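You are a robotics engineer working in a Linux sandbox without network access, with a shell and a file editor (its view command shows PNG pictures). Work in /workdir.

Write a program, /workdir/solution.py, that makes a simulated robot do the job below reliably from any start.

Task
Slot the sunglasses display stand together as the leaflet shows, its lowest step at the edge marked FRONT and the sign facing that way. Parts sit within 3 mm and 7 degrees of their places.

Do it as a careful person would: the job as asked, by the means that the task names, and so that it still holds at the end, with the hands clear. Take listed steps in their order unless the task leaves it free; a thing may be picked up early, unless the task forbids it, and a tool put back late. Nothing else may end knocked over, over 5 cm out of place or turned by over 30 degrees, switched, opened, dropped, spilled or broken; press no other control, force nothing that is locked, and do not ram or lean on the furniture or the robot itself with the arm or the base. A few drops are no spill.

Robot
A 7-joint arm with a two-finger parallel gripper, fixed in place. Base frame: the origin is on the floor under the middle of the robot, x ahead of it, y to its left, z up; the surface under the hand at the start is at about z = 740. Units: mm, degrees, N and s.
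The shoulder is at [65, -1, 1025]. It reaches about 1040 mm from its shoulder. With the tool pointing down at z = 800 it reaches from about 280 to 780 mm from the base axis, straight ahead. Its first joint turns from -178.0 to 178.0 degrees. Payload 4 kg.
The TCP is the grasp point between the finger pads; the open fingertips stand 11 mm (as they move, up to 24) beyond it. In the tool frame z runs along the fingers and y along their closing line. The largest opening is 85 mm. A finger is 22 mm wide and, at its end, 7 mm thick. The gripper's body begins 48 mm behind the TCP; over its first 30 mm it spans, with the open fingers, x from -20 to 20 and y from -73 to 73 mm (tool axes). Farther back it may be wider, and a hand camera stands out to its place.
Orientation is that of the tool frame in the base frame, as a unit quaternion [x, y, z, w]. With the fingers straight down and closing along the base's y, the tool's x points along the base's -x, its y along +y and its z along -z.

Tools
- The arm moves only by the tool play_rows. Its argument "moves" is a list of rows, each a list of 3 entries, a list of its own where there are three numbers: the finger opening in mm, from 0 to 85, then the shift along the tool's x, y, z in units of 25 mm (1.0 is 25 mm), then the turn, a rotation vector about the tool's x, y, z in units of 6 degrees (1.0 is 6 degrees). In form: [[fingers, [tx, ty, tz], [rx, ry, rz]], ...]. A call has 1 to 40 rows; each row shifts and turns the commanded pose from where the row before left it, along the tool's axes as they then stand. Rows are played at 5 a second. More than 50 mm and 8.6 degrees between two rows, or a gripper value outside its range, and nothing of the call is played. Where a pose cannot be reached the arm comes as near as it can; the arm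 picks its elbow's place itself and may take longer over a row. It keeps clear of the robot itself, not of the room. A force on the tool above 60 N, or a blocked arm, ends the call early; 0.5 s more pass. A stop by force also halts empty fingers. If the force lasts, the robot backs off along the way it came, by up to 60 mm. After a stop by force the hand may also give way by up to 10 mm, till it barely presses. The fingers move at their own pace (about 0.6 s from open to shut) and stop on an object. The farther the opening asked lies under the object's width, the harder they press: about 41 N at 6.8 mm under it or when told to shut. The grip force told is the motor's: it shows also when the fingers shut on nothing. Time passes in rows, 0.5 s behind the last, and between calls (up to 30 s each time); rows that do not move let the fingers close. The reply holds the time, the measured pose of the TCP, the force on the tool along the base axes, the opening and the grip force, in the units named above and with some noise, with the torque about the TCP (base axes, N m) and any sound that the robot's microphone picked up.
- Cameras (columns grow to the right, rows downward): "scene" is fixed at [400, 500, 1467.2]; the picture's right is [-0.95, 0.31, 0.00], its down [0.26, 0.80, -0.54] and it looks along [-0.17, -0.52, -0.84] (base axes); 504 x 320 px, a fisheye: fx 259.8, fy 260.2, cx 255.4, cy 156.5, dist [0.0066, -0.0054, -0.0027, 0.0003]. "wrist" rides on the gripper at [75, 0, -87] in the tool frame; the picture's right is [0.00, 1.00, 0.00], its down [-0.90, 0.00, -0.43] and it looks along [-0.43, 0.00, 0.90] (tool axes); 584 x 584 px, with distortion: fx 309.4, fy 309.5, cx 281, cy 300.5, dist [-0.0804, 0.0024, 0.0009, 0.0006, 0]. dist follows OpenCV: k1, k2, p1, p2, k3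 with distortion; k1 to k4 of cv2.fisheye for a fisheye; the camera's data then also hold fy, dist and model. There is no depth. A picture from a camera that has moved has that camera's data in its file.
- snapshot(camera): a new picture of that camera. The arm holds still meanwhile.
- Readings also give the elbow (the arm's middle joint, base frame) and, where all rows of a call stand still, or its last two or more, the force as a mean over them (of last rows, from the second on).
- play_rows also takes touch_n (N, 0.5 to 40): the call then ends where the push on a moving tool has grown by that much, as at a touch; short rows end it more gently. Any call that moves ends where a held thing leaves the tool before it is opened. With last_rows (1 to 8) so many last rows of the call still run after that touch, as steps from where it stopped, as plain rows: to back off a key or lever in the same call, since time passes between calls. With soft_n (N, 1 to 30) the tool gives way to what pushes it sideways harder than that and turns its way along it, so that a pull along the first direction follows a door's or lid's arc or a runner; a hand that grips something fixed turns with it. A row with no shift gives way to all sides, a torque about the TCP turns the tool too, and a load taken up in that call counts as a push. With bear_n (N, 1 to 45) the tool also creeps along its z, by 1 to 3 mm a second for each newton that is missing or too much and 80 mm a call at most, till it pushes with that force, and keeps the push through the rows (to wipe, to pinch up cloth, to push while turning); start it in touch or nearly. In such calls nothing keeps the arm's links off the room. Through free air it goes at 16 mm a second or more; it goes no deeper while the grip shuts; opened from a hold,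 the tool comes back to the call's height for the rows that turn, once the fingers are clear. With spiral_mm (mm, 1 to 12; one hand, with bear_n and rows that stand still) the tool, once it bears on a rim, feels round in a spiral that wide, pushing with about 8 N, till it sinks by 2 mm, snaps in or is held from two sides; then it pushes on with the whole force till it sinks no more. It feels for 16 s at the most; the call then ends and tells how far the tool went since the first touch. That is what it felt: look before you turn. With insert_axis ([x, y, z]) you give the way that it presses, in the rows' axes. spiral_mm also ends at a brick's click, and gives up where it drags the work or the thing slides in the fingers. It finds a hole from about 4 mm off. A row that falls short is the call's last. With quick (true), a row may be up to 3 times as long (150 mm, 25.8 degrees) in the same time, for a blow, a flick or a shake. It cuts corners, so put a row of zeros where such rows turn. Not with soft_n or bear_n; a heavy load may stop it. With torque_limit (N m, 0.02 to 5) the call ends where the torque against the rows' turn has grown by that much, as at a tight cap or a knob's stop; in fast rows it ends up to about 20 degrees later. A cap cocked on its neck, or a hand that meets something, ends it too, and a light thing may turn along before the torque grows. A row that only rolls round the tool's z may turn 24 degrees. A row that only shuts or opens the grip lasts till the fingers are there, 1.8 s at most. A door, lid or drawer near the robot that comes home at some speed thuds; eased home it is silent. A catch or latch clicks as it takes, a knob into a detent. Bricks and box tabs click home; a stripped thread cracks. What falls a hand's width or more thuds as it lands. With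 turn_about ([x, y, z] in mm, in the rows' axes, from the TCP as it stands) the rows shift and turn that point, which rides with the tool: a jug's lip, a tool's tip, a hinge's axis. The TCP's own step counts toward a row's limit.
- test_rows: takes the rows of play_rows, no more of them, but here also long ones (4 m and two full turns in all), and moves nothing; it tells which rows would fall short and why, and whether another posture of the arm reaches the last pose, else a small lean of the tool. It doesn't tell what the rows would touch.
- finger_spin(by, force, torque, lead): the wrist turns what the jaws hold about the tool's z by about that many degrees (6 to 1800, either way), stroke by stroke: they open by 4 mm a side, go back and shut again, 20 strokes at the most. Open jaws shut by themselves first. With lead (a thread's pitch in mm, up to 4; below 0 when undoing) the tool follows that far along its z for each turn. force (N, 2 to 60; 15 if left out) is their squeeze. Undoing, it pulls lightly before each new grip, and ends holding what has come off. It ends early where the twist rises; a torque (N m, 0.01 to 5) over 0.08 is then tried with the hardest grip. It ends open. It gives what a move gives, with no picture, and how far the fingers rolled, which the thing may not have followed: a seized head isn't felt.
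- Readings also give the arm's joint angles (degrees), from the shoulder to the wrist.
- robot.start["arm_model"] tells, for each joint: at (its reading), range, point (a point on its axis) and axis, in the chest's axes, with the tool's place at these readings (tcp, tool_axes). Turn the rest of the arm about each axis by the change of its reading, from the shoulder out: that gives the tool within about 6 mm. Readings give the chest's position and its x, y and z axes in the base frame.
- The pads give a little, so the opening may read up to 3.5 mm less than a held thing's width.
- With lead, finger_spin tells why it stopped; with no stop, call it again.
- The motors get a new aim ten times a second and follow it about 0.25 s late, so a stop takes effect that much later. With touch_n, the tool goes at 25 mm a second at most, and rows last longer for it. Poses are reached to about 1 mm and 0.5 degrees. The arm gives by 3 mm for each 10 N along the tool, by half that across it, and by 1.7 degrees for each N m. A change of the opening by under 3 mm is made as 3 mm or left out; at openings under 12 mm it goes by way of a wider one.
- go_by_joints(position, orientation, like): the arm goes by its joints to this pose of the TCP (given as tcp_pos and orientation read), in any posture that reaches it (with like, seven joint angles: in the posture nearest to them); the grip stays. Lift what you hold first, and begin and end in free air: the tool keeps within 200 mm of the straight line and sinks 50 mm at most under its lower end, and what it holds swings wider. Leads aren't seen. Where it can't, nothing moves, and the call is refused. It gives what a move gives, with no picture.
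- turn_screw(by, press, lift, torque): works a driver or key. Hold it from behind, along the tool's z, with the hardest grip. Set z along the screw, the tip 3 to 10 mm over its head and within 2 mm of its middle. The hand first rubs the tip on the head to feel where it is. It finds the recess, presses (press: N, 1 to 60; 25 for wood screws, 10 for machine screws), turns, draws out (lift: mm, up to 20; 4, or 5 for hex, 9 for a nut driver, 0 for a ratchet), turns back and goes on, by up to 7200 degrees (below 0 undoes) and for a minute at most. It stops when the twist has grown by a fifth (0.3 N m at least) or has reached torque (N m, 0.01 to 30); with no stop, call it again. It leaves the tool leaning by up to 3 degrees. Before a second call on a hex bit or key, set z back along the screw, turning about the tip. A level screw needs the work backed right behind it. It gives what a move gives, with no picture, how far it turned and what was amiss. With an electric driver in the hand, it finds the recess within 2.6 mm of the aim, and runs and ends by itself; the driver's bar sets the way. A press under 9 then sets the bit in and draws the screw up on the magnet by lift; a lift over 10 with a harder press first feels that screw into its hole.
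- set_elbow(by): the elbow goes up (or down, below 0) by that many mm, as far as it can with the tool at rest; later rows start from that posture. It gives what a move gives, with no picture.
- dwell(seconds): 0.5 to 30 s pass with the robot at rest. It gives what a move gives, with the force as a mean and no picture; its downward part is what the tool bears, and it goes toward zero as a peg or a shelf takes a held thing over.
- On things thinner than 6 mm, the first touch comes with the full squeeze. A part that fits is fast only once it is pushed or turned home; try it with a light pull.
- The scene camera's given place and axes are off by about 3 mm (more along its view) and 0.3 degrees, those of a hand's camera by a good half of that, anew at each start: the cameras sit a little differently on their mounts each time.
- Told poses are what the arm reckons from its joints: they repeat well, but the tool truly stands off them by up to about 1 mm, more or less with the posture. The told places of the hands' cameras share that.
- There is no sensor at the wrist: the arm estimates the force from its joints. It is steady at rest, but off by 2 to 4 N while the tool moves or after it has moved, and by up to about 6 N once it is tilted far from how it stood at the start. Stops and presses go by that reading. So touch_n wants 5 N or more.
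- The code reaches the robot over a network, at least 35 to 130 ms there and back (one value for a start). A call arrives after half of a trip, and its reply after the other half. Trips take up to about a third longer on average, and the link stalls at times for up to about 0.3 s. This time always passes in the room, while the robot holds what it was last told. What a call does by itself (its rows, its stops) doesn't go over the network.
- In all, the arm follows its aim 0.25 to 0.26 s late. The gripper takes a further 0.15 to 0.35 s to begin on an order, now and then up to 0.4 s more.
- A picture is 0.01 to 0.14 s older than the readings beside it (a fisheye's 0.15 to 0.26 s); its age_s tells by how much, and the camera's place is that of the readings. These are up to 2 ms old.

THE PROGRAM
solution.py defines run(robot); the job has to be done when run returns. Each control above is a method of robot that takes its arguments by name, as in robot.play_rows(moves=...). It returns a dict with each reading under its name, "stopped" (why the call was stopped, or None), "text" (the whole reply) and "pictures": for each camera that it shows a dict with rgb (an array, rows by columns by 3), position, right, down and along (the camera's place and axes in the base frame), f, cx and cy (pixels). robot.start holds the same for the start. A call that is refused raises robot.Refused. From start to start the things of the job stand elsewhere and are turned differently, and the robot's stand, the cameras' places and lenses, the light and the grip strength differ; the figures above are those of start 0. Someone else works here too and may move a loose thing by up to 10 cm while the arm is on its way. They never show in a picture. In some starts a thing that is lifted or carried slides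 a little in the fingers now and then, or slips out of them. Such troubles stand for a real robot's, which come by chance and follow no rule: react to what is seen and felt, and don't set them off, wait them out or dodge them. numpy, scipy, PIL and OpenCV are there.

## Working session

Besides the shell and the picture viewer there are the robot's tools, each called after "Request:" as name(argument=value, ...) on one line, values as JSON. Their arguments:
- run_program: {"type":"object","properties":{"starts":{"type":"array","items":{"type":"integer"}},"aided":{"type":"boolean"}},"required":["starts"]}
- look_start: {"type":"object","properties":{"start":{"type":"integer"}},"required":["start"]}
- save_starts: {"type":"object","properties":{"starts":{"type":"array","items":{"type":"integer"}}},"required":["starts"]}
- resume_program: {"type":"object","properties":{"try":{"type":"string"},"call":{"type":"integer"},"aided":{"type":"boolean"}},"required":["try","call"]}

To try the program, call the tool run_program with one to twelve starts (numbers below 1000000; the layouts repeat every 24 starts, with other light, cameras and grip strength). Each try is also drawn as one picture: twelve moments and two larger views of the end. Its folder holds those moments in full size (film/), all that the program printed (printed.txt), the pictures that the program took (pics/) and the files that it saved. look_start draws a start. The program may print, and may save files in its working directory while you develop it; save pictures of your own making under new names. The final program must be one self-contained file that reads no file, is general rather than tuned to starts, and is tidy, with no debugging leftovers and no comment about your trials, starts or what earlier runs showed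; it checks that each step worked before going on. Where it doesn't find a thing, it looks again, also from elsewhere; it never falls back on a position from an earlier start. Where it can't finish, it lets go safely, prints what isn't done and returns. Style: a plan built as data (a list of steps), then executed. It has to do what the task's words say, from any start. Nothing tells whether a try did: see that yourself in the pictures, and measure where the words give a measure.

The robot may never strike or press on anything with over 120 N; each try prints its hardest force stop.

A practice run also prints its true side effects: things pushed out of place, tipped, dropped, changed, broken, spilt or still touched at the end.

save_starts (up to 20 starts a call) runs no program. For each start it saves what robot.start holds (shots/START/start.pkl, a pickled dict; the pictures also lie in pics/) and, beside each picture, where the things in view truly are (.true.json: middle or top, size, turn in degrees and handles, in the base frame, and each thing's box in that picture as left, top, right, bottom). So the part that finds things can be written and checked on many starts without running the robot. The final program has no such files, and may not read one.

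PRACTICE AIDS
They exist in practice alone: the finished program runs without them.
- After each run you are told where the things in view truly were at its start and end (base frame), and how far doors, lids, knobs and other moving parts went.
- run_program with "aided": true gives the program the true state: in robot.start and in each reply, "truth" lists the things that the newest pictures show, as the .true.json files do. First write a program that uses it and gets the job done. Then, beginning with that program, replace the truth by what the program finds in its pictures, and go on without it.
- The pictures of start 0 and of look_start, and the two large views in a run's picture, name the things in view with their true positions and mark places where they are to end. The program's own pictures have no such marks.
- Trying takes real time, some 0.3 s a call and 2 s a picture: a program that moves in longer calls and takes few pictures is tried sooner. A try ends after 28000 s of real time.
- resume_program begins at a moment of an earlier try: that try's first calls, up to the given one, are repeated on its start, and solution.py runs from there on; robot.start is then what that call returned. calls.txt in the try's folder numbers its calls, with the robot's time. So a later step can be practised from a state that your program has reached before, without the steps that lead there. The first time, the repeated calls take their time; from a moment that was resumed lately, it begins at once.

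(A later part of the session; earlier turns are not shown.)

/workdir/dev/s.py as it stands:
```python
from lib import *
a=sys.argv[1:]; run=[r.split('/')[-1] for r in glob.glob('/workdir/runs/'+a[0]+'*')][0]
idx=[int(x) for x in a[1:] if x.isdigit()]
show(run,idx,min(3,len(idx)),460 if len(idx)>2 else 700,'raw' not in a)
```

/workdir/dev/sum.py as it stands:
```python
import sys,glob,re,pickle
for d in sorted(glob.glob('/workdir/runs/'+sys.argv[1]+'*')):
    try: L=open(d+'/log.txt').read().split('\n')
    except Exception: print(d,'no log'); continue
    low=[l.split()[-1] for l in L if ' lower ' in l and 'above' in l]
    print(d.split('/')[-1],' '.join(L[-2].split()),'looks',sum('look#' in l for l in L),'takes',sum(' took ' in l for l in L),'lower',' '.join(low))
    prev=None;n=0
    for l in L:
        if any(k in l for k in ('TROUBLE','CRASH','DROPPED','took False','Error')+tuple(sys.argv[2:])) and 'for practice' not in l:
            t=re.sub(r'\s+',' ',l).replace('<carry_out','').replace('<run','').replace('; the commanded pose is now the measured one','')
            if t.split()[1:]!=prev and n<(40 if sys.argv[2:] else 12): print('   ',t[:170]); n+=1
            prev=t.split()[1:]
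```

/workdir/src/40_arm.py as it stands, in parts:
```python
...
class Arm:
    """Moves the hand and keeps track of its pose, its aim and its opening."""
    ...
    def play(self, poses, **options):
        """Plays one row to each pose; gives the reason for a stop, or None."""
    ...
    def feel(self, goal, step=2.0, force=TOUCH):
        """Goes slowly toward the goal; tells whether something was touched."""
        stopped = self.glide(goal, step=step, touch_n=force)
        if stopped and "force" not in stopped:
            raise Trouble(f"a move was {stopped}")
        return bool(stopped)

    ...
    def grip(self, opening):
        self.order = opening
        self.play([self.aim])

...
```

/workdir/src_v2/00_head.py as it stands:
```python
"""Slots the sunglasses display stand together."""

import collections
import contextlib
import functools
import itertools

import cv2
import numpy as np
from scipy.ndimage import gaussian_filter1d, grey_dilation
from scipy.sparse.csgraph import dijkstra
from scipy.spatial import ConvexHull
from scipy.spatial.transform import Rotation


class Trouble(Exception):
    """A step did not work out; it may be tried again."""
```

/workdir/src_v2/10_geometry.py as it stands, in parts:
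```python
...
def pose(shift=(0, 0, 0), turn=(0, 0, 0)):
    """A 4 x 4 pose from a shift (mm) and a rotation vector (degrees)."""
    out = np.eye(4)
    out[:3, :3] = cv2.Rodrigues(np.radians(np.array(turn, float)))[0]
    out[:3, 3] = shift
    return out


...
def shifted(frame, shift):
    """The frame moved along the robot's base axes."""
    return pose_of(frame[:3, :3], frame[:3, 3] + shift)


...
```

Request:
run_program(starts=[0,5,7,21])

```text
start 0: the program ran to its end; ended at 516 s after 308 calls; force stops 0; side effects: display left tipped; display sign on the floor; display left on the floor; picture: runs/016_start0/film.png
truly, at the start (base frame, mm): stepped side middle [103.0, 675.0, 838.0], turned -116.0 degrees; stepped side middle [138.0, 747.0, 838.0], turned -116.0 degrees; cross rail middle [519.0, 239.0, 767.0], turned -51.0 degrees; red nose rest middle [447.0, 171.0, 772.0], turned 33.0 degrees; cross rail middle [564.0, 275.0, 767.0], turned -51.0 degrees; yellow nose rest middle [722.0, 335.0, 750.0], turned 13.0 degrees; cross rail middle [609.0, 312.0, 767.0], turned -51.0 degrees; blue nose rest middle [501.0, 130.0, 772.0], turned -53.0 degrees; header sign middle [66.0, 598.0, 785.0], turned -26.0 degrees; display base middle [335.0, 484.0, 749.0], turned -45.0 degrees; left display stand parts board middle [101.0, 670.0, 757.0], turned -26.0 degrees
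truly, at the end (base frame, mm): stepped side middle [278.0, 532.0, 832.0], turned -44.0 degrees; stepped side middle [379.0, 434.0, 832.0], turned -44.0 degrees; cross rail middle [174.0, 728.0, 832.0], turned -117.0 degrees; red nose rest middle [447.0, 171.0, 772.0], turned 33.0 degrees; cross rail middle [564.0, 275.0, 767.0], turned -51.0 degrees; yellow nose rest middle [722.0, 335.0, 750.0], turned 13.0 degrees; cross rail middle [609.0, 312.0, 767.0], turned -51.0 degrees; blue nose rest middle [501.0, 130.0, 772.0], turned -53.0 degrees; header sign middle [-290.0, 146.0, 3.0], turned 90.0 degrees; display base middle [332.0, 480.0, 749.0], turned -44.0 degrees; right display stand parts board middle [534.0, 251.0, 751.0], turned -51.0 degrees
left side: dropped for practice
lowest rail: dropped for practice
lowest rail: the rail does not go into its place
lowest rail: the holder is not where it was
lowest rail: the holder is not where it was
lowest rail: the holder is not where it was
lowest rail: the holder is not where it was
lowest rail: the holder is not where it was
lowest rail: the holder is not where it was
lowest rail: the holder is not where it was
Not done: lowest rail, middle rail, top rail, red nose rest, yellow nose rest, blue nose rest, sign

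start 5: the program ran to its end; ended at 660 s after 349 calls; force stops 0; side effects: display rail is still touched; picture: runs/016_start5/film.png
truly, at the start (base frame, mm): stepped side middle [245.0, 598.0, 838.0], turned -116.0 degrees; stepped side middle [280.0, 670.0, 838.0], turned -116.0 degrees; cross rail middle [639.0, 180.0, 767.0], turned -45.0 degrees; red nose rest middle [611.0, -40.0, 750.0], turned 143.0 degrees; cross rail middle [680.0, 221.0, 767.0], turned -45.0 degrees; yellow nose rest middle [678.0, 387.0, 750.0], turned 153.0 degrees; cross rail middle [721.0, 262.0, 767.0], turned -45.0 degrees; blue nose rest middle [573.0, 281.0, 772.0], turned 68.0 degrees; header sign middle [207.0, 521.0, 785.0], turned -26.0 degrees; display base middle [477.0, 413.0, 749.0], turned -45.0 degrees; right display stand parts board middle [653.0, 194.0, 751.0], turned -45.0 degrees; display stand leaflet middle [727.0, 583.0, 873.0], turned -33.0 degrees
truly, at the end (base frame, mm): stepped side middle [427.0, 463.0, 832.0], turned -45.0 degrees; stepped side middle [526.0, 364.0, 832.0], turned -45.0 degrees; cross rail middle [468.0, 405.0, 824.0], turned -45.0 degrees; red nose rest middle [611.0, -40.0, 750.0], turned 143.0 degrees; cross rail middle [437.0, 374.0, 786.0], turned 135.0 degrees; cross rail middle [295.0, 423.0, 949.0], turned 139.0 degrees; blue nose rest middle [574.0, 283.0, 772.0], turned 70.0 degrees; header sign middle [207.0, 521.0, 785.0], turned -26.0 degrees; left display stand parts board middle [242.0, 593.0, 757.0], turned -26.0 degrees; display base middle [477.0, 413.0, 749.0], turned -45.0 degrees
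left side: dropped for practice
lowest rail: dropped for practice
top rail: dropped for practice
top rail: there is no way to take the rail
top rail: the rail is not in the fingers
top rail: there is no way to take the rail
top rail: the hand did not get to its place
top rail: the hand did not get to its place
top rail: the hand did not get to its place
top rail: the hand did not get to its place
top rail: the hand did not get to its place
Not done: top rail, red nose rest, yellow nose rest, blue nose rest, sign

start 7: the program ran to its end; ended at 524 s after 284 calls; force stops 0; side effects: none; picture: runs/016_start7/film.png
truly, at the start (base frame, mm): stepped side middle [204.0, 564.0, 838.0], turned -145.0 degrees; stepped side middle [270.0, 609.0, 838.0], turned -145.0 degrees; cross rail middle [583.0, 109.0, 767.0], turned -50.0 degrees; red nose rest middle [454.0, 195.0, 750.0], turned -119.0 degrees; cross rail middle [627.0, 147.0, 767.0], turned -50.0 degrees; yellow nose rest middle [529.0, -32.0, 750.0], turned -88.0 degrees; cross rail middle [671.0, 184.0, 767.0], turned -50.0 degrees; blue nose rest middle [432.0, 42.0, 750.0], turned 174.0 degrees; header sign middle [134.0, 516.0, 785.0], turned -55.0 degrees; display base middle [406.0, 342.0, 749.0], turned -45.0 degrees; right display stand parts board middle [598.0, 122.0, 751.0], turned -50.0 degrees; display stand leaflet middle [539.0, 624.0, 873.0], turned -42.0 degrees; left display stand parts board middle [200.0, 561.0, 757.0], turned -55.0 degrees
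truly, at the end (base frame, mm): stepped side middle [204.0, 564.0, 838.0], turned -145.0 degrees; stepped side middle [383.0, 590.0, 749.0], turned 35.0 degrees; cross rail middle [583.0, 109.0, 767.0], turned -50.0 degrees; red nose rest middle [454.0, 195.0, 750.0], turned -119.0 degrees; cross rail middle [627.0, 147.0, 767.0], turned -50.0 degrees; yellow nose rest middle [529.0, -32.0, 750.0], turned -88.0 degrees; cross rail middle [671.0, 184.0, 767.0], turned -50.0 degrees; blue nose rest middle [432.0, 42.0, 750.0], turned 174.0 degrees; header sign middle [134.0, 516.0, 785.0], turned -55.0 degrees; display base middle [406.0, 342.0, 749.0], turned -45.0 degrees; right display stand parts board middle [598.0, 122.0, 751.0], turned -50.0 degrees; display stand leaflet middle [539.0, 624.0, 873.0], turned -42.0 degrees
left side: dropped for practice
left side: a move was stopped in row 4: the held thing left the tool; the commanded pose is now the measured one
left side: a move was stopped in row 4: the held thing left the tool; the commanded pose is now the measured one
left side: a move was stopped in row 3: the held thing left the tool; the commanded pose is now the measured one
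left side: a move was stopped in row 4: the held thing left the tool; the commanded pose is now the measured one
left side: a move was stopped in row 4: the held thing left the tool; the commanded pose is now the measured one
left side: a move was stopped in row 3: the held thing left the tool; the commanded pose is now the measured one
left side: a move was stopped in row 6: the held thing left the tool; the commanded pose is now the measured one
left side: a move was stopped in row 6: the held thing left the tool; the commanded pose is now the measured one
Not done: left side, right side, lowest rail, middle rail, top rail, red nose rest, yellow nose rest, blue nose rest, sign

start 21: the program ran to its end; ended at 1077 s after 605 calls; force stops 0; side effects: none; picture: runs/016_start21/film.png
truly, at the start (base frame, mm): stepped side middle [578.0, 469.0, 838.0], turned 171.0 degrees; stepped side middle [657.0, 456.0, 838.0], turned 171.0 degrees; cross rail middle [553.0, -196.0, 767.0], turned -90.0 degrees; red nose rest middle [519.0, -294.0, 772.0], turned 76.0 degrees; cross rail middle [611.0, -196.0, 767.0], turned -90.0 degrees; yellow nose rest middle [378.0, -273.0, 750.0], turned 162.0 degrees; cross rail middle [669.0, -196.0, 767.0], turned -90.0 degrees; blue nose rest middle [503.0, -141.0, 772.0], turned -143.0 degrees; header sign middle [494.0, 483.0, 785.0], turned -99.0 degrees; right display stand parts board middle [573.0, -196.0, 751.0], turned -90.0 degrees; display base middle [579.0, 105.0, 749.0], turned -90.0 degrees
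truly, at the end (base frame, mm): stepped side middle [579.0, 35.0, 832.0], turned -90.0 degrees; stepped side middle [579.0, 175.0, 832.0], turned -90.0 degrees; cross rail middle [567.0, 105.0, 824.0], turned -90.0 degrees; red nose rest middle [524.0, 105.0, 801.0], turned 90.0 degrees; cross rail middle [524.0, 105.0, 786.0], turned 90.0 degrees; yellow nose rest middle [550.0, -372.0, 760.0], turned 58.0 degrees; cross rail middle [611.0, 105.0, 862.0], turned 90.0 degrees; blue nose rest middle [517.0, -143.0, 772.0], turned -150.0 degrees; header sign middle [494.0, 483.0, 785.0], turned -99.0 degrees; display base middle [579.0, 105.0, 749.0], turned -90.0 degrees; right display stand parts board middle [576.0, -192.0, 751.0], turned -89.0 degrees
left side: dropped for practice
lowest rail: dropped for practice
top rail: dropped for practice
yellow nose rest: the hand did not get to its place
yellow nose rest: the hand did not get to its place
yellow nose rest: the hand did not get to its place
yellow nose rest: the hand did not get to its place
yellow nose rest: the hand did not get to its place
yellow nose rest: the hand did not get to its place
yellow nose rest: the hand did not get to its place
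yellow nose rest: the hand did not get to its place
yellow nose rest: the hand did not get to its place
Not done: yellow nose rest, blue nose rest, sign
```

```bash
cd /workdir; python3 dev/sum.py 016_start0 transfer settle DONE | cut -c1-190 | head -40
```

```text
016_start0 515.7 END 2 looks 66 takes 6 lower 0.3 2.0 18.6 18.3 17.4 19.8 17.9 -2.1 16.3 13.2 13.9 13.8 19.8 6.0
     53.3 settle rail True [563.5 274.9 765.4] up [-0. -0.03 1. ]
     53.3 transfer left side lean [25. 0.] > [25. 0.] w 24 40 tcp in part [ 66. -1. 162.] lift [ 0. 0. 32.] to stand [284. 533. 747.] up [0. 0. 1.]
     76.7 DROPPED at [ 245. 612. 1012.] 0.35
     106.3 settle side True [272. 528.9 761. ] up [ 0. 1. -0.]
     106.3 slow settle_plate 3.0
     125.4 settle rail True [563.2 274.4 765.2] up [-0. -0.02 1. ]
     141.3 settle sign True [ 66.1 596.7 783.6] up [0. 0. 1.]
     141.3 transfer left side lean [65. 0.] > [-25. 0.] w 68 82 tcp in part [ 44. 16. 122.] lift [ 0. 0. 32.] to stand [287. 533. 747.] up [0. 0. 1.]
     182.4 DONE left side
     182.4 transfer right side lean [25. 0.] > [25. 0.] w 24 40 tcp in part [ 66. -1. 162.] lift [ 0. 0. 32.] to stand [383. 433. 747.] up [0. 0. 1.]
     212.9 DONE right side
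     220.1 settle rail True [519.1 238.2 766. ] up [0. 0.01 1. ]
     220.1 transfer lowest rail lean [ 6. -1.] > [6. 0.] w 6 18 tcp in part [-1. 0. 28.] lift [ 0. 0. 32.] to stand [294. 444. 771.] up [0. 0. 1.]
     241.4 DROPPED at [348. 352. 876.] 0.70
     268.4 settle rail True [329.2 315.4 750.8] up [ 0.07 1. -0.04]
     282.4 settle rail True [562.4 274.4 766.7] up [0. 0.01 1. ]
     282.4 slow settle_plate 3.1
     298.4 settle rail True [607.9 311. 767.5] up [-0.01 0.01 1. ]
     298.4 transfer lowest rail lean [-31. -3.] > [55. 0.] w 30 44 tcp in part [42. 24. 15.] lift [ 0. 0. 32.] to holder [ 84. 773. 844.] up [1. 0. 0.]
     383.7 settle rail False [ 96.5 766.3 841.6] up [ 1. -0. -0.]
     391.3 settle rail True [ 96.8 766.7 842.9] up [ 1. 0. -0.01]
     391.3 slow settle_plate 4.1
     391.3 transfer lowest rail lean [60. -0.] > [-30. 0.] w 6 18 tcp in part [-8. 0. 26.] lift [ 0. 0. 32.] to stand [294. 444. 771.] up [0. 0. 1.]
     477.6 TROUBLE put<advance the rail does not go into its place
     491.1 TROUBLE measure_spot<aim_at<put<free_hand the holder is not where it was
```

View /workdir/runs/016_start0/film.png

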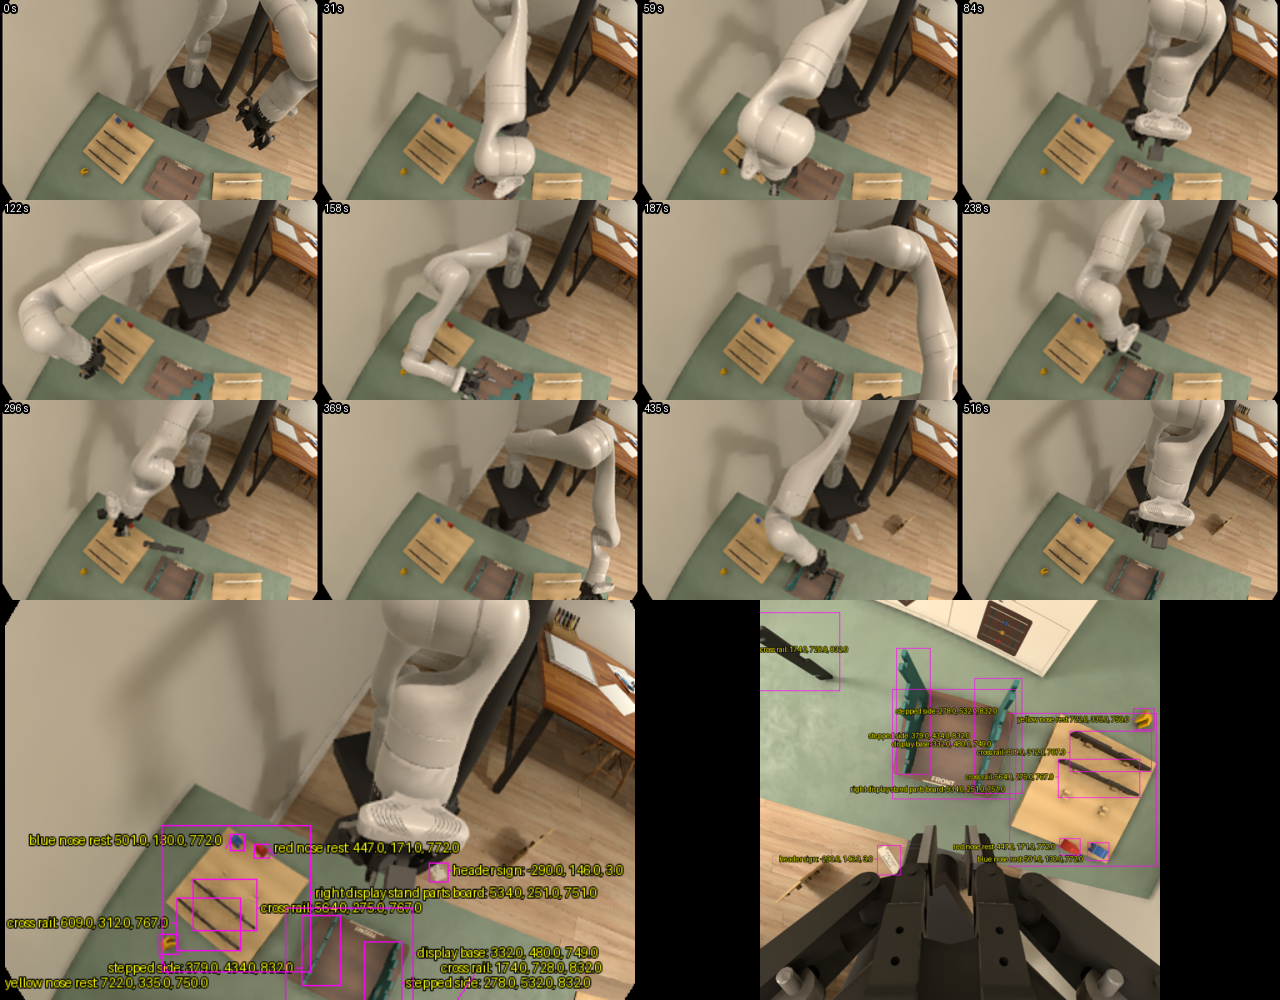

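```bash
cd /workdir; awk '$1>=298 && $1<=432' runs/016_start0/log.txt | grep -v "plate_places\|  grip\|slow" | sed 's/the force on the tool changed by as much as was aske/TOUCH/; s/stopped in row//; s/<advance//' | cut -c1-140
```

```text
 298.4   went 1 [529. 390. 933.] q [ 42.  39.  -5.  74.  17.  58. -54.] w 30.0
 298.4 look#36 look_at<looks<inspect_plate
 298.4   settle rail True [607.9 311.  767.5] up [-0.01  0.01  1.  ]
 298.4   survey [('base', [334.0, 483.0], -46), ('wall', [743.0, 64.0], -45), ('leaflet', [433.0, 678.0], -54), ('rail board', [533.0, 251.0
 298.4 transfer lowest rail lean [-31.  -3.] > [55.  0.] w 30 44 tcp in part [42. 24. 15.] lift [ 0.  0. 32.] to holder [ 84. 773. 844.] up 
 307.8   went 1 [389. 279. 830.] q [ 11.  46. -19.  94. -15.  60. -45.] w 44.0
 307.8 look#37 take<carry_out
 307.8   fit take RAIL 1 [-0.02  1.27  0.05 -0.1  -0.2  -0.02] 163 0.84 0.67 ok
 311.6   play glide<feel<take 11  z 777.4 aim 778.5 F [3.1, 0.2, 2.3] w 44.0 0.1 []
 314.8   play glide<feel<take 6  z 810.5 aim 810.5 F [1.9, 0.0, -1.5] w 30.0 40.6 []
 314.8   took True
 325.5   went 2 [ 85. 745. 918.] q [  86.   48.  -22.   89.  105.   41. -118.] w 30.0
 325.5 look#38 aim_at<put
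 325.5   fit hold [-0.2   0.51  0.07 -0.79 -0.11  0.32] 127 0.75 0.48
 325.5   fit hold [-1.22  0.43  1.39 -1.16 -0.27  0.65] 127 0.84 0.77
 325.5   fit hold [-1.32  0.43  1.56 -1.14 -0.3   0.65] 127 0.83 0.76
 325.5   hold [-1.22  0.43  1.39] [-1.16 -0.27  0.65]
 325.5   fit measure_spot SIDE_BOARD 1 [-2.   -0.69  0.    0.    0.   -0.76] 40 0.8 0.66 ok
 329.2   play glide<feel<lower 17  10: the force on the tool changed by as much as was ask z 905.4 aim 880.7 F [3.1, 0.2, 1.7] w 30.0 40.7 [
 330.4   play glide<lower<put 3  z 905.2 aim 901.4 F [3.4, -0.9, 5.6] w 30.0 40.7 []
 331.5   play glide<lower<put 2  z 905.3 aim 904.5 F [3.6, 0.3, 3.5] w 30.0 40.4 []
 331.5   lower False above home 18.6
 333.9   went 1 [ 84. 745. 918.] q [  87.   48.  -21.   89.  106.   41. -118.] w 30.0
 333.9 look#39 aim_at<put
 333.9   fit hold [-0.1  -0.08 -0.08 -0.56 -0.18  0.42] 129 0.89 0.82
 333.9   hold [-0.1  -0.08 -0.08] [-0.56 -0.18  0.42]
 333.9   fit measure_spot SIDE_BOARD 1 [-0.29 -0.03  0.    0.    0.   -0.15] 36 0.86 0.66 ok
 337.1   play glide<feel<lower 16  8: TOUCH z 905.5 aim 880.7 F [3.8, -2.9, 2.5] w 30.0 40.8 []
 338.3   play glide<lower<put 3  z 905.0 aim 901.5 F [4.5, -2.7, 7.1] w 30.0 41.2 []
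 339.1   play glide<lower<put 1  z 905.0 aim 904.3 F [5.0, -2.0, 4.3] w 30.0 40.4 []
 339.1   lower False above home 18.3
 341.2   went 1 [ 85. 745. 919.] q [  86.   48.  -22.   89.  106.   40. -118.] w 30.0
 341.2 look#40 aim_at<put
 341.2   fit hold [-0.1  -0.52 -0.08 -0.09 -0.23  0.21] 131 0.91 0.89
 341.2   hold [-0.1  -0.52 -0.08] [-0.09 -0.23  0.21]
 341.2   fit measure_spot SIDE_BOARD 1 [-0.2  -0.08  0.    0.    0.   -0.01] 35 0.8 0.5 ok
 344.4   play glide<feel<lower 16  9: TOUCH z 905.6 aim 881.6 F [4.4, -0.5, 3.5] w 30.0 40.5 []
 345.6   play glide<lower<put 3  z 905.0 aim 901.6 F [3.9, -0.8, 6.4] w 30.0 40.4 []
 346.4   play glide<lower<put 1  z 905.0 aim 904.3 F [4.2, 0.1, 4.8] w 30.0 40.7 []
 346.4   lower False above home 17.4
 348.6   went 1 [ 85. 744. 918.] q [  86.   48.  -22.   90.  107.   40. -119.] w 30.0
 348.6 look#41 aim_at<put
 348.6   fit hold [ 0.17 -0.06  0.06 -0.47 -0.19  0.34] 129 0.91 0.89
 348.6   hold [ 0.17 -0.06  0.06] [-0.47 -0.19  0.34]
 348.6   fit measure_spot SIDE_BOARD 1 [-0.46 -0.04  0.    0.    0.   -0.03] 35 0.86 0.65 ok
 351.9   play glide<feel<lower 16  8: TOUCH z 905.6 aim 879.7 F [3.5, 0.1, 2.3] w 30.0 41.3 []
 353.1   play glide<lower<put 3  z 905.4 aim 901.7 F [3.8, 0.1, 6.6] w 30.0 40.7 []
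 354.1   play glide<lower<put 2  z 905.5 aim 904.7 F [3.7, 0.6, 3.9] w 30.0 41.2 []
 354.1   lower False above home 19.8
 356.1   went 1 [ 86. 745. 918.] q [  86.   48.  -22.   90.  108.   41. -120.] w 30.0
 356.1 look#42 aim_at<put
 356.1   fit hold [-0.19 -0.24 -0.17 -0.12 -0.25  0.25] 131 0.89 0.82
 356.1   hold [-0.19 -0.24 -0.17] [-0.12 -0.25  0.25]
 356.1   fit measure_spot SIDE_BOARD 1 [ 0.08  0.05  0.    0.    0.   -0.06] 38 0.82 0.55 ok
 359.2   play glide<feel<lower 16  8: TOUCH z 905.6 aim 881.5 F [3.8, -1.2, 2.5] w 30.0 40.8 []
 360.4   play glide<lower<put 3  z 905.3 aim 901.7 F [3.5, -0.7, 6.2] w 30.0 40.9 []
 361.2   play glide<lower<put 1  z 905.4 aim 904.6 F [3.8, -0.4, 3.1] w 30.0 41.2 []
 361.2   lower False above home 17.9
 363.2   went 1 [ 85. 745. 918.] q [  86.   48.  -22.   90.  109.   41. -120.] w 30.0
 363.2 look#43 aim_at<put
 363.2   fit hold [ 0.29 -0.12  0.06 -0.1  -0.07  0.12] 130 0.89 0.86
 363.2   hold [ 0.29 -0.12  0.06] [-0.1  -0.07  0.12]
 363.2   fit measure_spot SIDE_BOARD 1 [-0.09  0.06  0.    0.    0.    0.04] 34 0.91 0.77 ok
 368.6   play glide<feel<lower 17  17: the force on the tool changed by as much as was ask z 883.4 aim 879.5 F [3.2, -1.3, 3.3] w 30.0 41.1 
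 369.8   play glide<lower<put 3  z 883.3 aim 879.4 F [3.6, -2.3, 7.3] w 30.0 40.6 []
 370.9   play glide<lower<put 2  z 883.4 aim 882.6 F [3.8, -0.4, 4.9] w 30.0 40.9 []
 370.9   lower True above home -2.1
 375.5   went 1 [-52. 684. 942.] q [  98.   47.  -31.   79.   78.   60. -103.] w 43.6
 375.5 look#44 look_at<looks<inspect_plate
 377.7   q3 [59.3, 50.6, -67.6, 81.4, 68.4, 55.1, -32.7] follow<travel<look_at
 383.7   went 1 [ 119.  658. 1002.] q [ 72.  50. -20.  42.   2.  83.  63.] w 43.6
 383.7 look#45 look_at<looks<inspect_plate
 383.7   settle rail False [ 96.5 766.3 841.6] up [ 1. -0. -0.]
 391.3   went 1 [132. 575. 922.] q [ 56.  42.  -7.  87. -49.  59. 115.] w 43.6
 391.3 look#46 look_at<looks<inspect_plate
 391.3   settle rail True [ 96.8 766.7 842.9] up [ 1.    0.   -0.01]
 391.3 transfer lowest rail lean [60. -0.] > [-30.   0.] w 6 18 tcp in part [-8.  0. 26.] lift [ 0.  0. 32.] to stand [294. 444. 771.] up [0
 399.9   went 1 [152. 736. 865.] q [ 58.  74. -11.  41. -52.  74. 108.] w 17.6
 399.9 look#47 take<carry_out
 399.9   fit take RAIL 1 [ 0.    0.02 -0.01 -0.18  0.16  1.2 ] 147 0.95 0.2 ok
 403.7   play glide<feel<take 11  z 835.1 aim 835.3 F [2.5, 1.2, 2.4] w 17.6 0.0 []
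 406.7   play glide<feel<take 6  z 866.1 aim 867.3 F [1.3, 2.0, -5.0] w 6.4 39.6 []
 406.7   took True
 417.4   went 2 [290. 450. 837.] q [ 65.  44.  32. 100. -61.  63. -46.] w 6.0
 417.4 look#48 aim_at<put
 417.4   fit hold [ 0.09  0.39 -0.08  0.64  0.97 -0.22] 73 0.68 0.12
 417.4   fit hold [ 0.33  0.09  1.93  0.4  -1.23 -0.16] 74 0.78 0.15
 417.4   fit hold [-1.42 -0.17 -0.21 -0.03  0.38  0.18] 72 0.72 0.15
 417.4   fit hold [-1.15  0.41  4.14  0.27 -9.73 -0.24] 70 0.53 0.12
 417.4   fit hold [ 0.31  0.09  2.07  0.44 13.67 -0.14] 74 0.76 0.15
 417.4   hold [0.33 0.09 1.93] [ 0.4  -1.23 -0.16]
 417.4   fit measure_spot BASE 3 [ 1.35 -0.49  0.    0.    0.    0.01] 331 0.74 0.69 ok
 417.4   fit measure_spot SIDE 1 [-0.79 -1.27  0.    0.    0.    0.  ] 145 0.88 0.8 ok
 417.4   fit measure_spot SIDE 1 [0.01 0.03 0.   0.   0.   0.  ] 109 0.79 0.67 ok
 420.4   went 1 [290. 447. 839.] q [ 54.  40.  13.  99. -48.  54. -56.] w 6.0
 420.4 look#49 aim_at<put
 420.4   fit hold [ 0.08 -0.09  0.05  0.12 -0.14 -0.11] 74 0.84 0.17
 420.4   fit hold [ 0.39 -0.09  0.44  0.06  0.16 -0.06] 74 0.84 0.16
 420.4   fit hold [ 0.42 -0.09  0.51  0.05  0.24 -0.06] 74 0.84 0.16
 420.4   fit hold [ 4.12  0.06  3.94 -0.27 -5.96  0.34] 74 0.68 0.12
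 420.4   fit hold [ 3.38 -0.02 -3.02 -0.05 13.53 -0.06] 64 0.72 0.56
 420.4   hold [ 0.08 -0.09  0.05] [ 0.12 -0.14 -0.11]
 420.4   fit measure_spot BASE 3 [ 0.35 -0.09  0.    0.    0.    0.02] 327 0.79 0.6 ok
 420.4   fit measure_spot SIDE 1 [-0.15 -0.35  0.    0.    0.    0.  ] 145 0.9 0.75 ok
 420.4   fit measure_spot SIDE 1 [0.01 0.04 0.   0.   0.   0.  ] 113 0.69 0.57 ok
 424.6   play glide<feel<lower 20  11: the force on the tool changed by as much as was ask z 815.9 aim 793.3 F [3.2, 2.7, 0.0] w 6.0 39.7 []
 425.8   play glide<lower<put 3  z 814.8 aim 811.8 F [3.3, 1.7, 5.7] w 6.0 39.2 []
 426.6   play glide<lower<put 1  z 815.6 aim 814.1 F [3.5, 2.1, 1.9] w 6.0 40.0 []
 426.6   lower False above home 16.3
 429.2   went 1 [290. 447. 839.] q [ 53.  40.  12.  99. -48.  54. -56.] w 6.0
 429.2 look#50 aim_at<put
 429.2   fit hold [ 0.08  0.02  0.05  0.27 -0.32 -0.06] 74 0.78 0.14
 429.2   fit hold [ 1.21 -0.05 -0.48 -0.2  -0.69  0.42] 74 0.74 0.17
 429.2   fit hold [ 1.23 -0.05 -0.53 -0.19 -0.8   0.41] 74 0.76 0.18
 429.2   fit hold [ 0.04  0.35  1.07  0.15 -8.96 -0.19] 73 0.67 0.12
 429.2   fit hold [-2.35 -0.07  3.45  0.06 15.76  0.19] 56 0.86 0.52
 429.2   hold [-2.35 -0.07  3.45] [0.08 0.76 0.18]
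 429.2   fit measure_spot BASE 3 [ 0.06 -0.07  0.    0.    0.    0.49] 322 0.69 0.27 ok
 429.2   fit measure_spot SIDE 1 [-0.01  0.05  0.    0.    0.    0.  ] 144 0.9 0.75 ok
 429.2   fit measure_spot SIDE 1 [-0.03 -0.06  0.    0.    0.    0.  ] 113 0.29 0.1 BAD
 430.7   went 1 [293. 444. 840.] q [ 52.  41.  12.  98. -48.  55. -55.] w 6.0
 430.7 look#51 aim_at<put
 430.7   fit hold [ 0.    0.06 -0.03  0.3   0.19 -0.22] 72 0.78 0.11
 430.7   fit hold [ 0.34  0.07 -0.61  0.15  0.13 -0.12] 72 0.76 0.12
 430.7   fit hold [ 5.89  0.04  0.11 -0.43  2.97  0.44] 76 0.79 0.13
 430.7   fit hold [-4.76  0.35  4.58  0.02 -7.98 -0.19] 66 0.56 0.13
 430.7   fit hold [ 5.49  0.09 -6.37  0.06 12.29  0.01] 68 0.69 0.54
 430.7   hold [ 0.    0.06 -0.03] [ 0.3   0.19 -0.22]
 430.7   fit measure_spot BASE 3 [ 0.08  0.12  0.    0.    0.   -0.04] 328 0.67 0.26 ok
 430.7   fit measure_spot SIDE 1 [0.09 0.18 0.   0.   0.   0.  ] 143 0.87 0.67 ok
 430.7   fit measure_spot SIDE 1 [-0.24  0.02  0.    0.    0.    0.  ] 121 0.29 0.11 BAD
```

```bash
cd /workdir; python3 dev/s.py 016_start0 43 46 47; grep -n " 40[0-9]\.\| 41[0-9]\.\| 39[0-9]\." runs/016_start0/calls.txt | cut -c1-80 | tr '\n' ';'
```

```text
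220:220 391.3 s set_elbow;221:221 391.4 s snapshot;222:222 398.0 s play_rows;223:223 399.9 s play_rows;224:224 400.0 s snapshot;225:225 400.9 s play_rows;226:226 403.7 s play_rows;227:227 404.9 s play_rows;228:228 406.7 s play_rows;229:229 410.9 s play_rows;230:230 413.1 s play_rows;231:231 415.3 s play_rows;232:232 417.4 s play_rows;233:233 417.5 s snapshot;234:234 418.9 s play_rows;
```

View /workdir/dev/a.png

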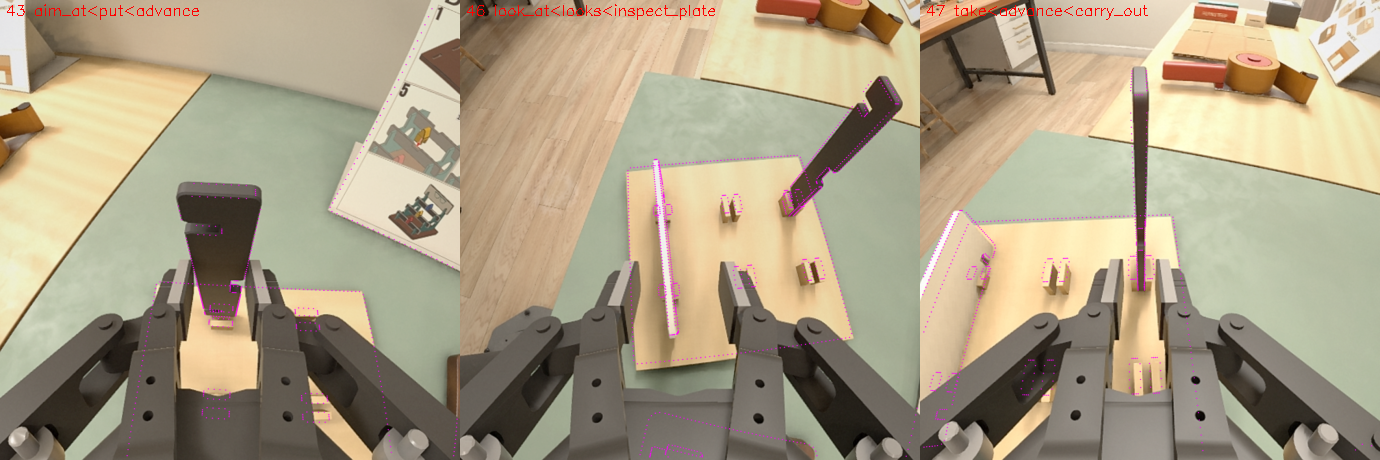

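```bash
cd /workdir; cat > dev/exp.sh <<'Q'
#!/bin/bash
# exp.sh <body file>: geometry + arm + an experiment's run()
cd /workdir
cat src/00_head.py src/10_geometry.py src/20_kit.py src/30_vision.py > solution.py; sed 's/start\["arm_model"\]/MODEL/' src/40_arm.py >> solution.py
python3 -c "import pickle; print('MODEL=',pickle.load(open('shots/0/start.pkl','rb'))['arm_model'])" >> solution.py
cat >> solution.py <<'R'
np.set_printoptions(precision=1,suppress=True,linewidth=200)
def truth(robot,*names):
    T=robot.snapshot(camera='wrist')['truth']; T=T['things'] if isinstance(T,dict) else T
    return [(t['name'][:12],t['centre'],t['yaw'],t.get('tilt')) for t in T if any(n in t['name'] for n in names)]
R
cat $1 >> solution.py
Q
chmod +x dev/exp.sh; cat > dev/e.py <<'Q'
def run(robot):
    arm=Arm(robot); arm.order=18
    print(truth(robot,'left','rail'))
    arm.grip(0); print(arm.reading['force'],arm.reading['ft_torque'],truth(robot,'left','rail'))
    for k in range(4):
        arm.feel(shifted(arm.aim,8*Z),6,12); print(arm.reading['force'],arm.reading['ft_torque'],truth(robot,'left','rail'))
Q
dev/exp.sh dev/e.py
```

```text
(no output)
```

Request:
resume_program(try="016_start0", call=226, aided=true)

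```text
start 0: the program ran to its end; ended at 409 s after 11 calls; force stops 0; side effects: display rail is still touched; picture: runs/017_start0/film.png
truly, at the start (base frame, mm): stepped side middle [103.0, 675.0, 838.0], turned -116.0 degrees; stepped side middle [138.0, 747.0, 838.0], turned -116.0 degrees; cross rail middle [519.0, 239.0, 767.0], turned -51.0 degrees; red nose rest middle [447.0, 171.0, 772.0], turned 33.0 degrees; cross rail middle [564.0, 275.0, 767.0], turned -51.0 degrees; yellow nose rest middle [722.0, 335.0, 750.0], turned 13.0 degrees; cross rail middle [609.0, 312.0, 767.0], turned -51.0 degrees; blue nose rest middle [501.0, 130.0, 772.0], turned -53.0 degrees; header sign middle [66.0, 598.0, 785.0], turned -26.0 degrees; display base middle [335.0, 484.0, 749.0], turned -45.0 degrees; left display stand parts board middle [101.0, 670.0, 757.0], turned -26.0 degrees
truly, at the end (base frame, mm): stepped side middle [286.0, 533.0, 832.0], turned -45.0 degrees; stepped side middle [384.0, 434.0, 832.0], turned -45.0 degrees; cross rail middle [96.0, 767.0, 876.0], turned 78.0 degrees; red nose rest middle [447.0, 171.0, 772.0], turned 33.0 degrees; cross rail middle [564.0, 275.0, 767.0], turned -51.0 degrees; yellow nose rest middle [722.0, 335.0, 750.0], turned 13.0 degrees; cross rail middle [609.0, 312.0, 767.0], turned -51.0 degrees; blue nose rest middle [501.0, 130.0, 772.0], turned -53.0 degrees; header sign middle [66.0, 598.0, 785.0], turned -26.0 degrees; left display stand parts board middle [101.0, 669.0, 757.0], turned -26.0 degrees; display base middle [335.0, 484.0, 749.0], turned -45.0 degrees; display stand leaflet middle [509.0, 735.0, 873.0], turned -54.0 degrees
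[('cross rail', [96.0, 767.0, 844.0], -151.0, 90), ('cross rail', [564.0, 275.0, 767.0], -51.0, 0), ('cross rail', [609.0, 312.0, 767.0], -51.0, 0), ('left display', [101.0, 670.0, 757.0], -26.0, 0)]
[2.2, 0.9, 2.5] [-0.25, -0.24, 0.45] [('cross rail', [96.0, 768.0, 844.0], 73.0, 90), ('cross rail', [564.0, 275.0, 767.0], -51.0, 0), ('cross rail', [609.0, 312.0, 767.0], -51.0, 0), ('left display', [101.0, 670.0, 757.0], -26.0, 0)]
[2.3, 1.7, 0.1] [-0.21, 0.03, 0.4] [('cross rail', [96.0, 767.0, 852.0], 83.0, 90), ('cross rail', [564.0, 275.0, 767.0], -51.0, 0), ('cross rail', [609.0, 312.0, 767.0], -51.0, 0), ('left display', [101.0, 670.0, 757.0], -26.0, 0)]
[1.7, 2.3, 0.7] [-0.25, 0.1, 0.38] [('cross rail', [96.0, 767.0, 860.0], 63.0, 90), ('cross rail', [564.0, 275.0, 767.0], -51.0, 0), ('cross rail', [609.0, 312.0, 767.0], -51.0, 0), ('left display', [101.0, 669.0, 757.0], -26.0, 0)]
[2.2, 3.1, 0.7] [-0.31, 0.06, 0.48] [('cross rail', [96.0, 767.0, 869.0], 79.0, 90), ('cross rail', [564.0, 275.0, 767.0], -51.0, 0), ('cross rail', [609.0, 312.0, 767.0], -51.0, 0), ('left display', [101.0, 669.0, 757.0], -26.0, 0)]
[2.0, 2.4, 0.3] [-0.18, 0.01, 0.44] [('cross rail', [96.0, 767.0, 876.0], 83.0, 90), ('cross rail', [564.0, 275.0, 767.0], -51.0, 0), ('cross rail', [609.0, 312.0, 767.0], -51.0, 0), ('left display', [101.0, 669.0, 757.0], -26.0, 0)]
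```

```bash
cd /workdir; cat > dev/e.py <<'Q'
def run(robot):
    arm=Arm(robot); arm.order=18
    def show(t): print(t,arm.tool[:3,3],arm.reading['force'],truth(robot,'left'))
    arm.grip(0); home=arm.aim
    for k in range(3):
        arm.feel(shifted(arm.aim,32*Z),6,12); show('up')
        arm.feel(home,3,8); show('down')
        if k==1:
            arm.play([home@pose(Y*y) for y in (2,2,-2,-2,1.2,1.2,-1.2,-1.2,0)]); show('wiggled')
Q
dev/exp.sh dev/e.py
```

```text
(no output)
```

Request:
resume_program(try="016_start0", call=226, aided=true)

```text
start 0: the program ran to its end; ended at 422 s after 15 calls; force stops 0; side effects: display rail is still touched; picture: runs/018_start0/film.png
truly, at the start (base frame, mm): stepped side middle [103.0, 675.0, 838.0], turned -116.0 degrees; stepped side middle [138.0, 747.0, 838.0], turned -116.0 degrees; cross rail middle [519.0, 239.0, 767.0], turned -51.0 degrees; red nose rest middle [447.0, 171.0, 772.0], turned 33.0 degrees; cross rail middle [564.0, 275.0, 767.0], turned -51.0 degrees; yellow nose rest middle [722.0, 335.0, 750.0], turned 13.0 degrees; cross rail middle [609.0, 312.0, 767.0], turned -51.0 degrees; blue nose rest middle [501.0, 130.0, 772.0], turned -53.0 degrees; header sign middle [66.0, 598.0, 785.0], turned -26.0 degrees; display base middle [335.0, 484.0, 749.0], turned -45.0 degrees; left display stand parts board middle [101.0, 670.0, 757.0], turned -26.0 degrees
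truly, at the end (base frame, mm): stepped side middle [286.0, 533.0, 832.0], turned -45.0 degrees; stepped side middle [384.0, 434.0, 832.0], turned -45.0 degrees; cross rail middle [96.0, 767.0, 844.0], turned 45.0 degrees; red nose rest middle [447.0, 171.0, 772.0], turned 33.0 degrees; cross rail middle [564.0, 275.0, 767.0], turned -51.0 degrees; yellow nose rest middle [722.0, 335.0, 750.0], turned 13.0 degrees; cross rail middle [609.0, 312.0, 767.0], turned -51.0 degrees; blue nose rest middle [501.0, 130.0, 772.0], turned -53.0 degrees; header sign middle [59.0, 599.0, 785.0], turned -28.0 degrees; left display stand parts board middle [97.0, 670.0, 757.0], turned -28.0 degrees; display base middle [335.0, 484.0, 749.0], turned -45.0 degrees; display stand leaflet middle [509.0, 735.0, 873.0], turned -54.0 degrees
up [106.7 762.7 866.6] [0.8, 1.6, -5.0] [('left display', [97.0, 673.0, 781.0], -28.0, 4)]
down [108.6 761.5 840.9] [2.9, 3.1, 1.3] [('left display', [97.0, 670.0, 757.0], -28.0, 0)]
up [107.3 761.7 871.9] [2.7, 1.8, -1.8] [('left display', [97.0, 670.0, 757.0], -28.0, 0)]
down [106.8 761.6 835.1] [3.0, 1.0, 4.5] [('left display', [97.0, 670.0, 757.0], -28.0, 0)]
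wiggled [107.1 761.  835.1] [2.0, 2.4, 6.4] [('left display', [97.0, 670.0, 757.0], -28.0, 0)]
up [106.5 761.5 865.4] [1.1, 2.7, 0.4] [('left display', [97.0, 670.0, 757.0], -28.0, 0)]
down [107.1 761.6 835.2] [2.1, 1.4, 2.9] [('left display', [97.0, 670.0, 757.0], -28.0, 0)]
```

```bash
cd /workdir; for s in 5 7; do python3 dev/sum.py 016_start$s transfer settle DONE | grep -v "slow" | sed 's/tcp in part//; s/move<follow<//' | cut -c1-150 | head -42; done
```

```text
016_start5 660.3 END 4 looks 73 takes 10 lower 2.5 0.3 1.6 -0.2 0.5 1.6
     38.3 transfer left side lean [25. 0.] > [25. 0.] w 24 40  [ 66. -1. 162.] lift [ 0. 0. 32.] to stand [426. 463. 747.] up [0. 0. 1.]
     63.2 DROPPED at [ 452. 517. 1026.] 0.56
     91.3 settle side True [456.4 468.7 761. ] up [0. 1. 0.]
     91.3 transfer left side lean [25. 0.] > [25. 0.] w 68 82  [ 44. 19. 114.] lift [ 0. 0. 32.] to table [307. 857. 743.] up [0. 1. 0.]
     142.0 settle side True [330.3 773.6 743. ] up [ 0. 1. -0.]
     142.0 transfer left side lean [70. 0.] > [-20. 0.] w 24 40  [ 66. 17. 168.] lift [ 0. 0. 32.] to stand [427. 463. 747.] up [0. 0. 1.]
     184.3 DONE left side
     184.3 transfer right side lean [15. -0.] > [15. 0.] w 24 40  [ 66. -1. 162.] lift [ 0. 0. 32.] to stand [525. 364. 747.] up [0. 0. 1.]
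     214.7 DONE right side
     221.5 settle blue nose rest True [573.3 281.9 772. ] up [ 0. -0. 1.]
     221.5 transfer lowest rail lean [0. 1.] > [0. 0.] w 6 18  [ 0. 0. 28.] lift [ 0. 0. 32.] to stand [437. 373. 771.] up [0. 0. 1.]
     245.0 DROPPED at [613. 196. 883.] 0.12
     277.0 settle rail True [644. 215.7 764. ] up [0. 0.58 0.81]
     290.3 settle blue nose rest True [573.9 282.8 773.3] up [-0.03 0.01 1. ]
     290.3 transfer lowest rail lean [36. 36.] > [36. 0.] w 6 14  [-34. -0. 38.] lift [ 0. 0. 32.] to stand [436. 373. 771.] up [0. 0. 1.]
     332.5 DONE lowest rail
     332.5 transfer middle rail lean [ 6. -0.] > [6. 0.] w 6 18  [ 1. -0. 28.] lift [ 0. 0. 32.] to stand [468. 404. 809.] up [0. 0. 1.]
     361.3 DONE middle rail
     369.7 settle yellow nose rest True [678.1 387.3 749.9] up [0. 1. 0.]
     369.7 transfer top rail lean [6. 0.] > [6. 0.] w 6 18  [-1. 0. 28.] lift [ 0. 0. 32.] to stand [499. 436. 847.] up [0. 0. 1.]
     390.7 DROPPED at [671. 243. 902.] 0.21
     426.1 settle rail True [679. 250.3 761. ] up [0.03 0.94 0.33]
     434.8 settle blue nose rest True [574.6 282.7 771.8] up [-0. -0. 1.]
     434.8 no transfer top rail
     434.8 TROUBLE advance there is no way to take the rail
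     471.4 settle rail True [678.6 249.8 759.4] up [0.03 0.99 0.15]
     479.6 settle blue nose rest True [574.4 283.2 772.2] up [ 0.01 -0. 1. ]
     479.6 transfer top rail lean [17. 9.] > [15. 0.] w 30 44  [22. 25. 15.] lift [ 0. 0. 32.] to table [805. 84. 743.] up [0. 1. 0.]
     501.0 TROUBLE expect_load<take<advance the rail is not in the fingers
     537.7 settle rail True [709.6 239.6 754.2] up [ 0. 0.99 -0.11]
     537.7 no transfer top rail
     537.7 TROUBLE advance there is no way to take the rail
     574.3 settle rail True [709.7 239.7 755.3] up [-0. 1. 0.06]
     574.3 transfer top rail lean [10. 3.] > [10. 0.] w 30 44  [-32. 24. 15.] lift [-19. -11. 32.] to table [805. 84. 743.] up [0. 1. 0.]
     620.2 settle rail True [816. 72.2 743. ] up [ 0. -1. -0.]
     620.2 transfer top rail lean [60. -0.] > [-30. 0.] w 30 44  [ 49. -20. 15.] lift [ 0. 0. 32.] to holder [217. 611. 844.] up [1. 0. 0.]
016_start7 524.2 END 0 looks 57 takes 1 lower 
     35.1 transfer left side lean [25. 0.] > [25. 0.] w 24 40  [ 66. -1. 162.] lift [ 0. 0. 32.] to stand [356. 392. 747.] up [0. 0. 1.]
     55.5 DROPPED at [ 306. 555. 1014.] 0.13
     87.4 settle side True [380.5 597.1 748.9] up [ 0.06 -0.99 -0.1 ]
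     87.4 transfer left side lean [ 1. -3.] > [-5. 0.] w 24 40  [ 66. -23. 143.] lift [ 0. 0. 32.] to table [756. 347. 743.] up [ 0. -1. 0.]
     102.4 TROUBLE feel<take<advance a move was stopped in row 4: the held thing left the tool
     145.2 settle side True [380.9 595.8 749.8] up [ 0.06 -0.99 -0.1 ]
     145.2 transfer left side lean [ 1. -3.] > [-5. 0.] w 24 40  [ 66. -23. 143.] lift [ 0. 0. 32.] to table [756. 347. 743.] up [ 0. -1. 0.]
     160.1 TROUBLE feel<take<advance a move was stopped in row 4: the held thing left the tool
     204.9 settle side True [380.5 596.1 750.2] up [ 0.05 -0.99 -0.09]
     204.9 transfer left side lean [ 0. -3.] > [-5. 0.] w 24 40  [ 66. -23. 143.] lift [ 0. 0. 32.] to table [756. 347. 743.] up [ 0. -1. 0.]
     219.9 TROUBLE feel<take<advance a move was stopped in row 3: the held thing left the tool
     264.2 settle side True [381.2 595. 749.4] up [ 0.06 -0.99 -0.1 ]
     264.2 transfer left side lean [ 1. -3.] > [-5. 0.] w 24 40  [ 66. -23. 143.] lift [ 0. 0. 32.] to table [756. 347. 743.] up [ 0. -1. 0.]
     279.4 TROUBLE feel<take<advance a move was stopped in row 4: the held thing left the tool
     324.1 settle side True [382.2 593.8 749.3] up [ 0.06 -0.99 -0.1 ]
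     324.1 transfer left side lean [ 1. -3.] > [-5. 0.] w 24 40  [ 66. -23. 143.] lift [ 0. 0. 32.] to table [756. 347. 743.] up [ 0. -1. 0.]
     339.8 TROUBLE feel<take<advance a move was stopped in row 4: the held thing left the tool
     384.6 settle side True [380.6 594.5 749.8] up [ 0.06 -0.99 -0.1 ]
     384.6 transfer left side lean [ 1. -4.] > [-5. 0.] w 24 40  [ 66. -23. 143.] lift [ 0. 0. 32.] to table [756. 347. 743.] up [ 0. -1. 0.]
     399.6 TROUBLE feel<take<advance a move was stopped in row 3: the held thing left the tool
     445.1 settle side True [383. 592.2 749.5] up [ 0.07 -0.99 -0.1 ]
     445.1 transfer left side lean [ 1. -4.] > [-5. 0.] w 24 40  [ 66. -23. 143.] lift [ 0. 0. 32.] to table [756. 347. 743.] up [ 0. -1. 0.]
     459.8 TROUBLE feel<take<advance a move was stopped in row 6: the held thing left the tool
     503.2 settle side True [382.3 587.9 749.9] up [ 0.07 -0.99 -0.1 ]
     503.2 transfer left side lean [ 6. -4.] > [-0. 0.] w 24 40  [ 66. -22. 145.] lift [ 0. 0. 32.] to table [756. 347. 743.] up [ 0. -1. 0.]
     518.5 TROUBLE feel<take<advance a move was stopped in row 6: the held thing left the tool
```

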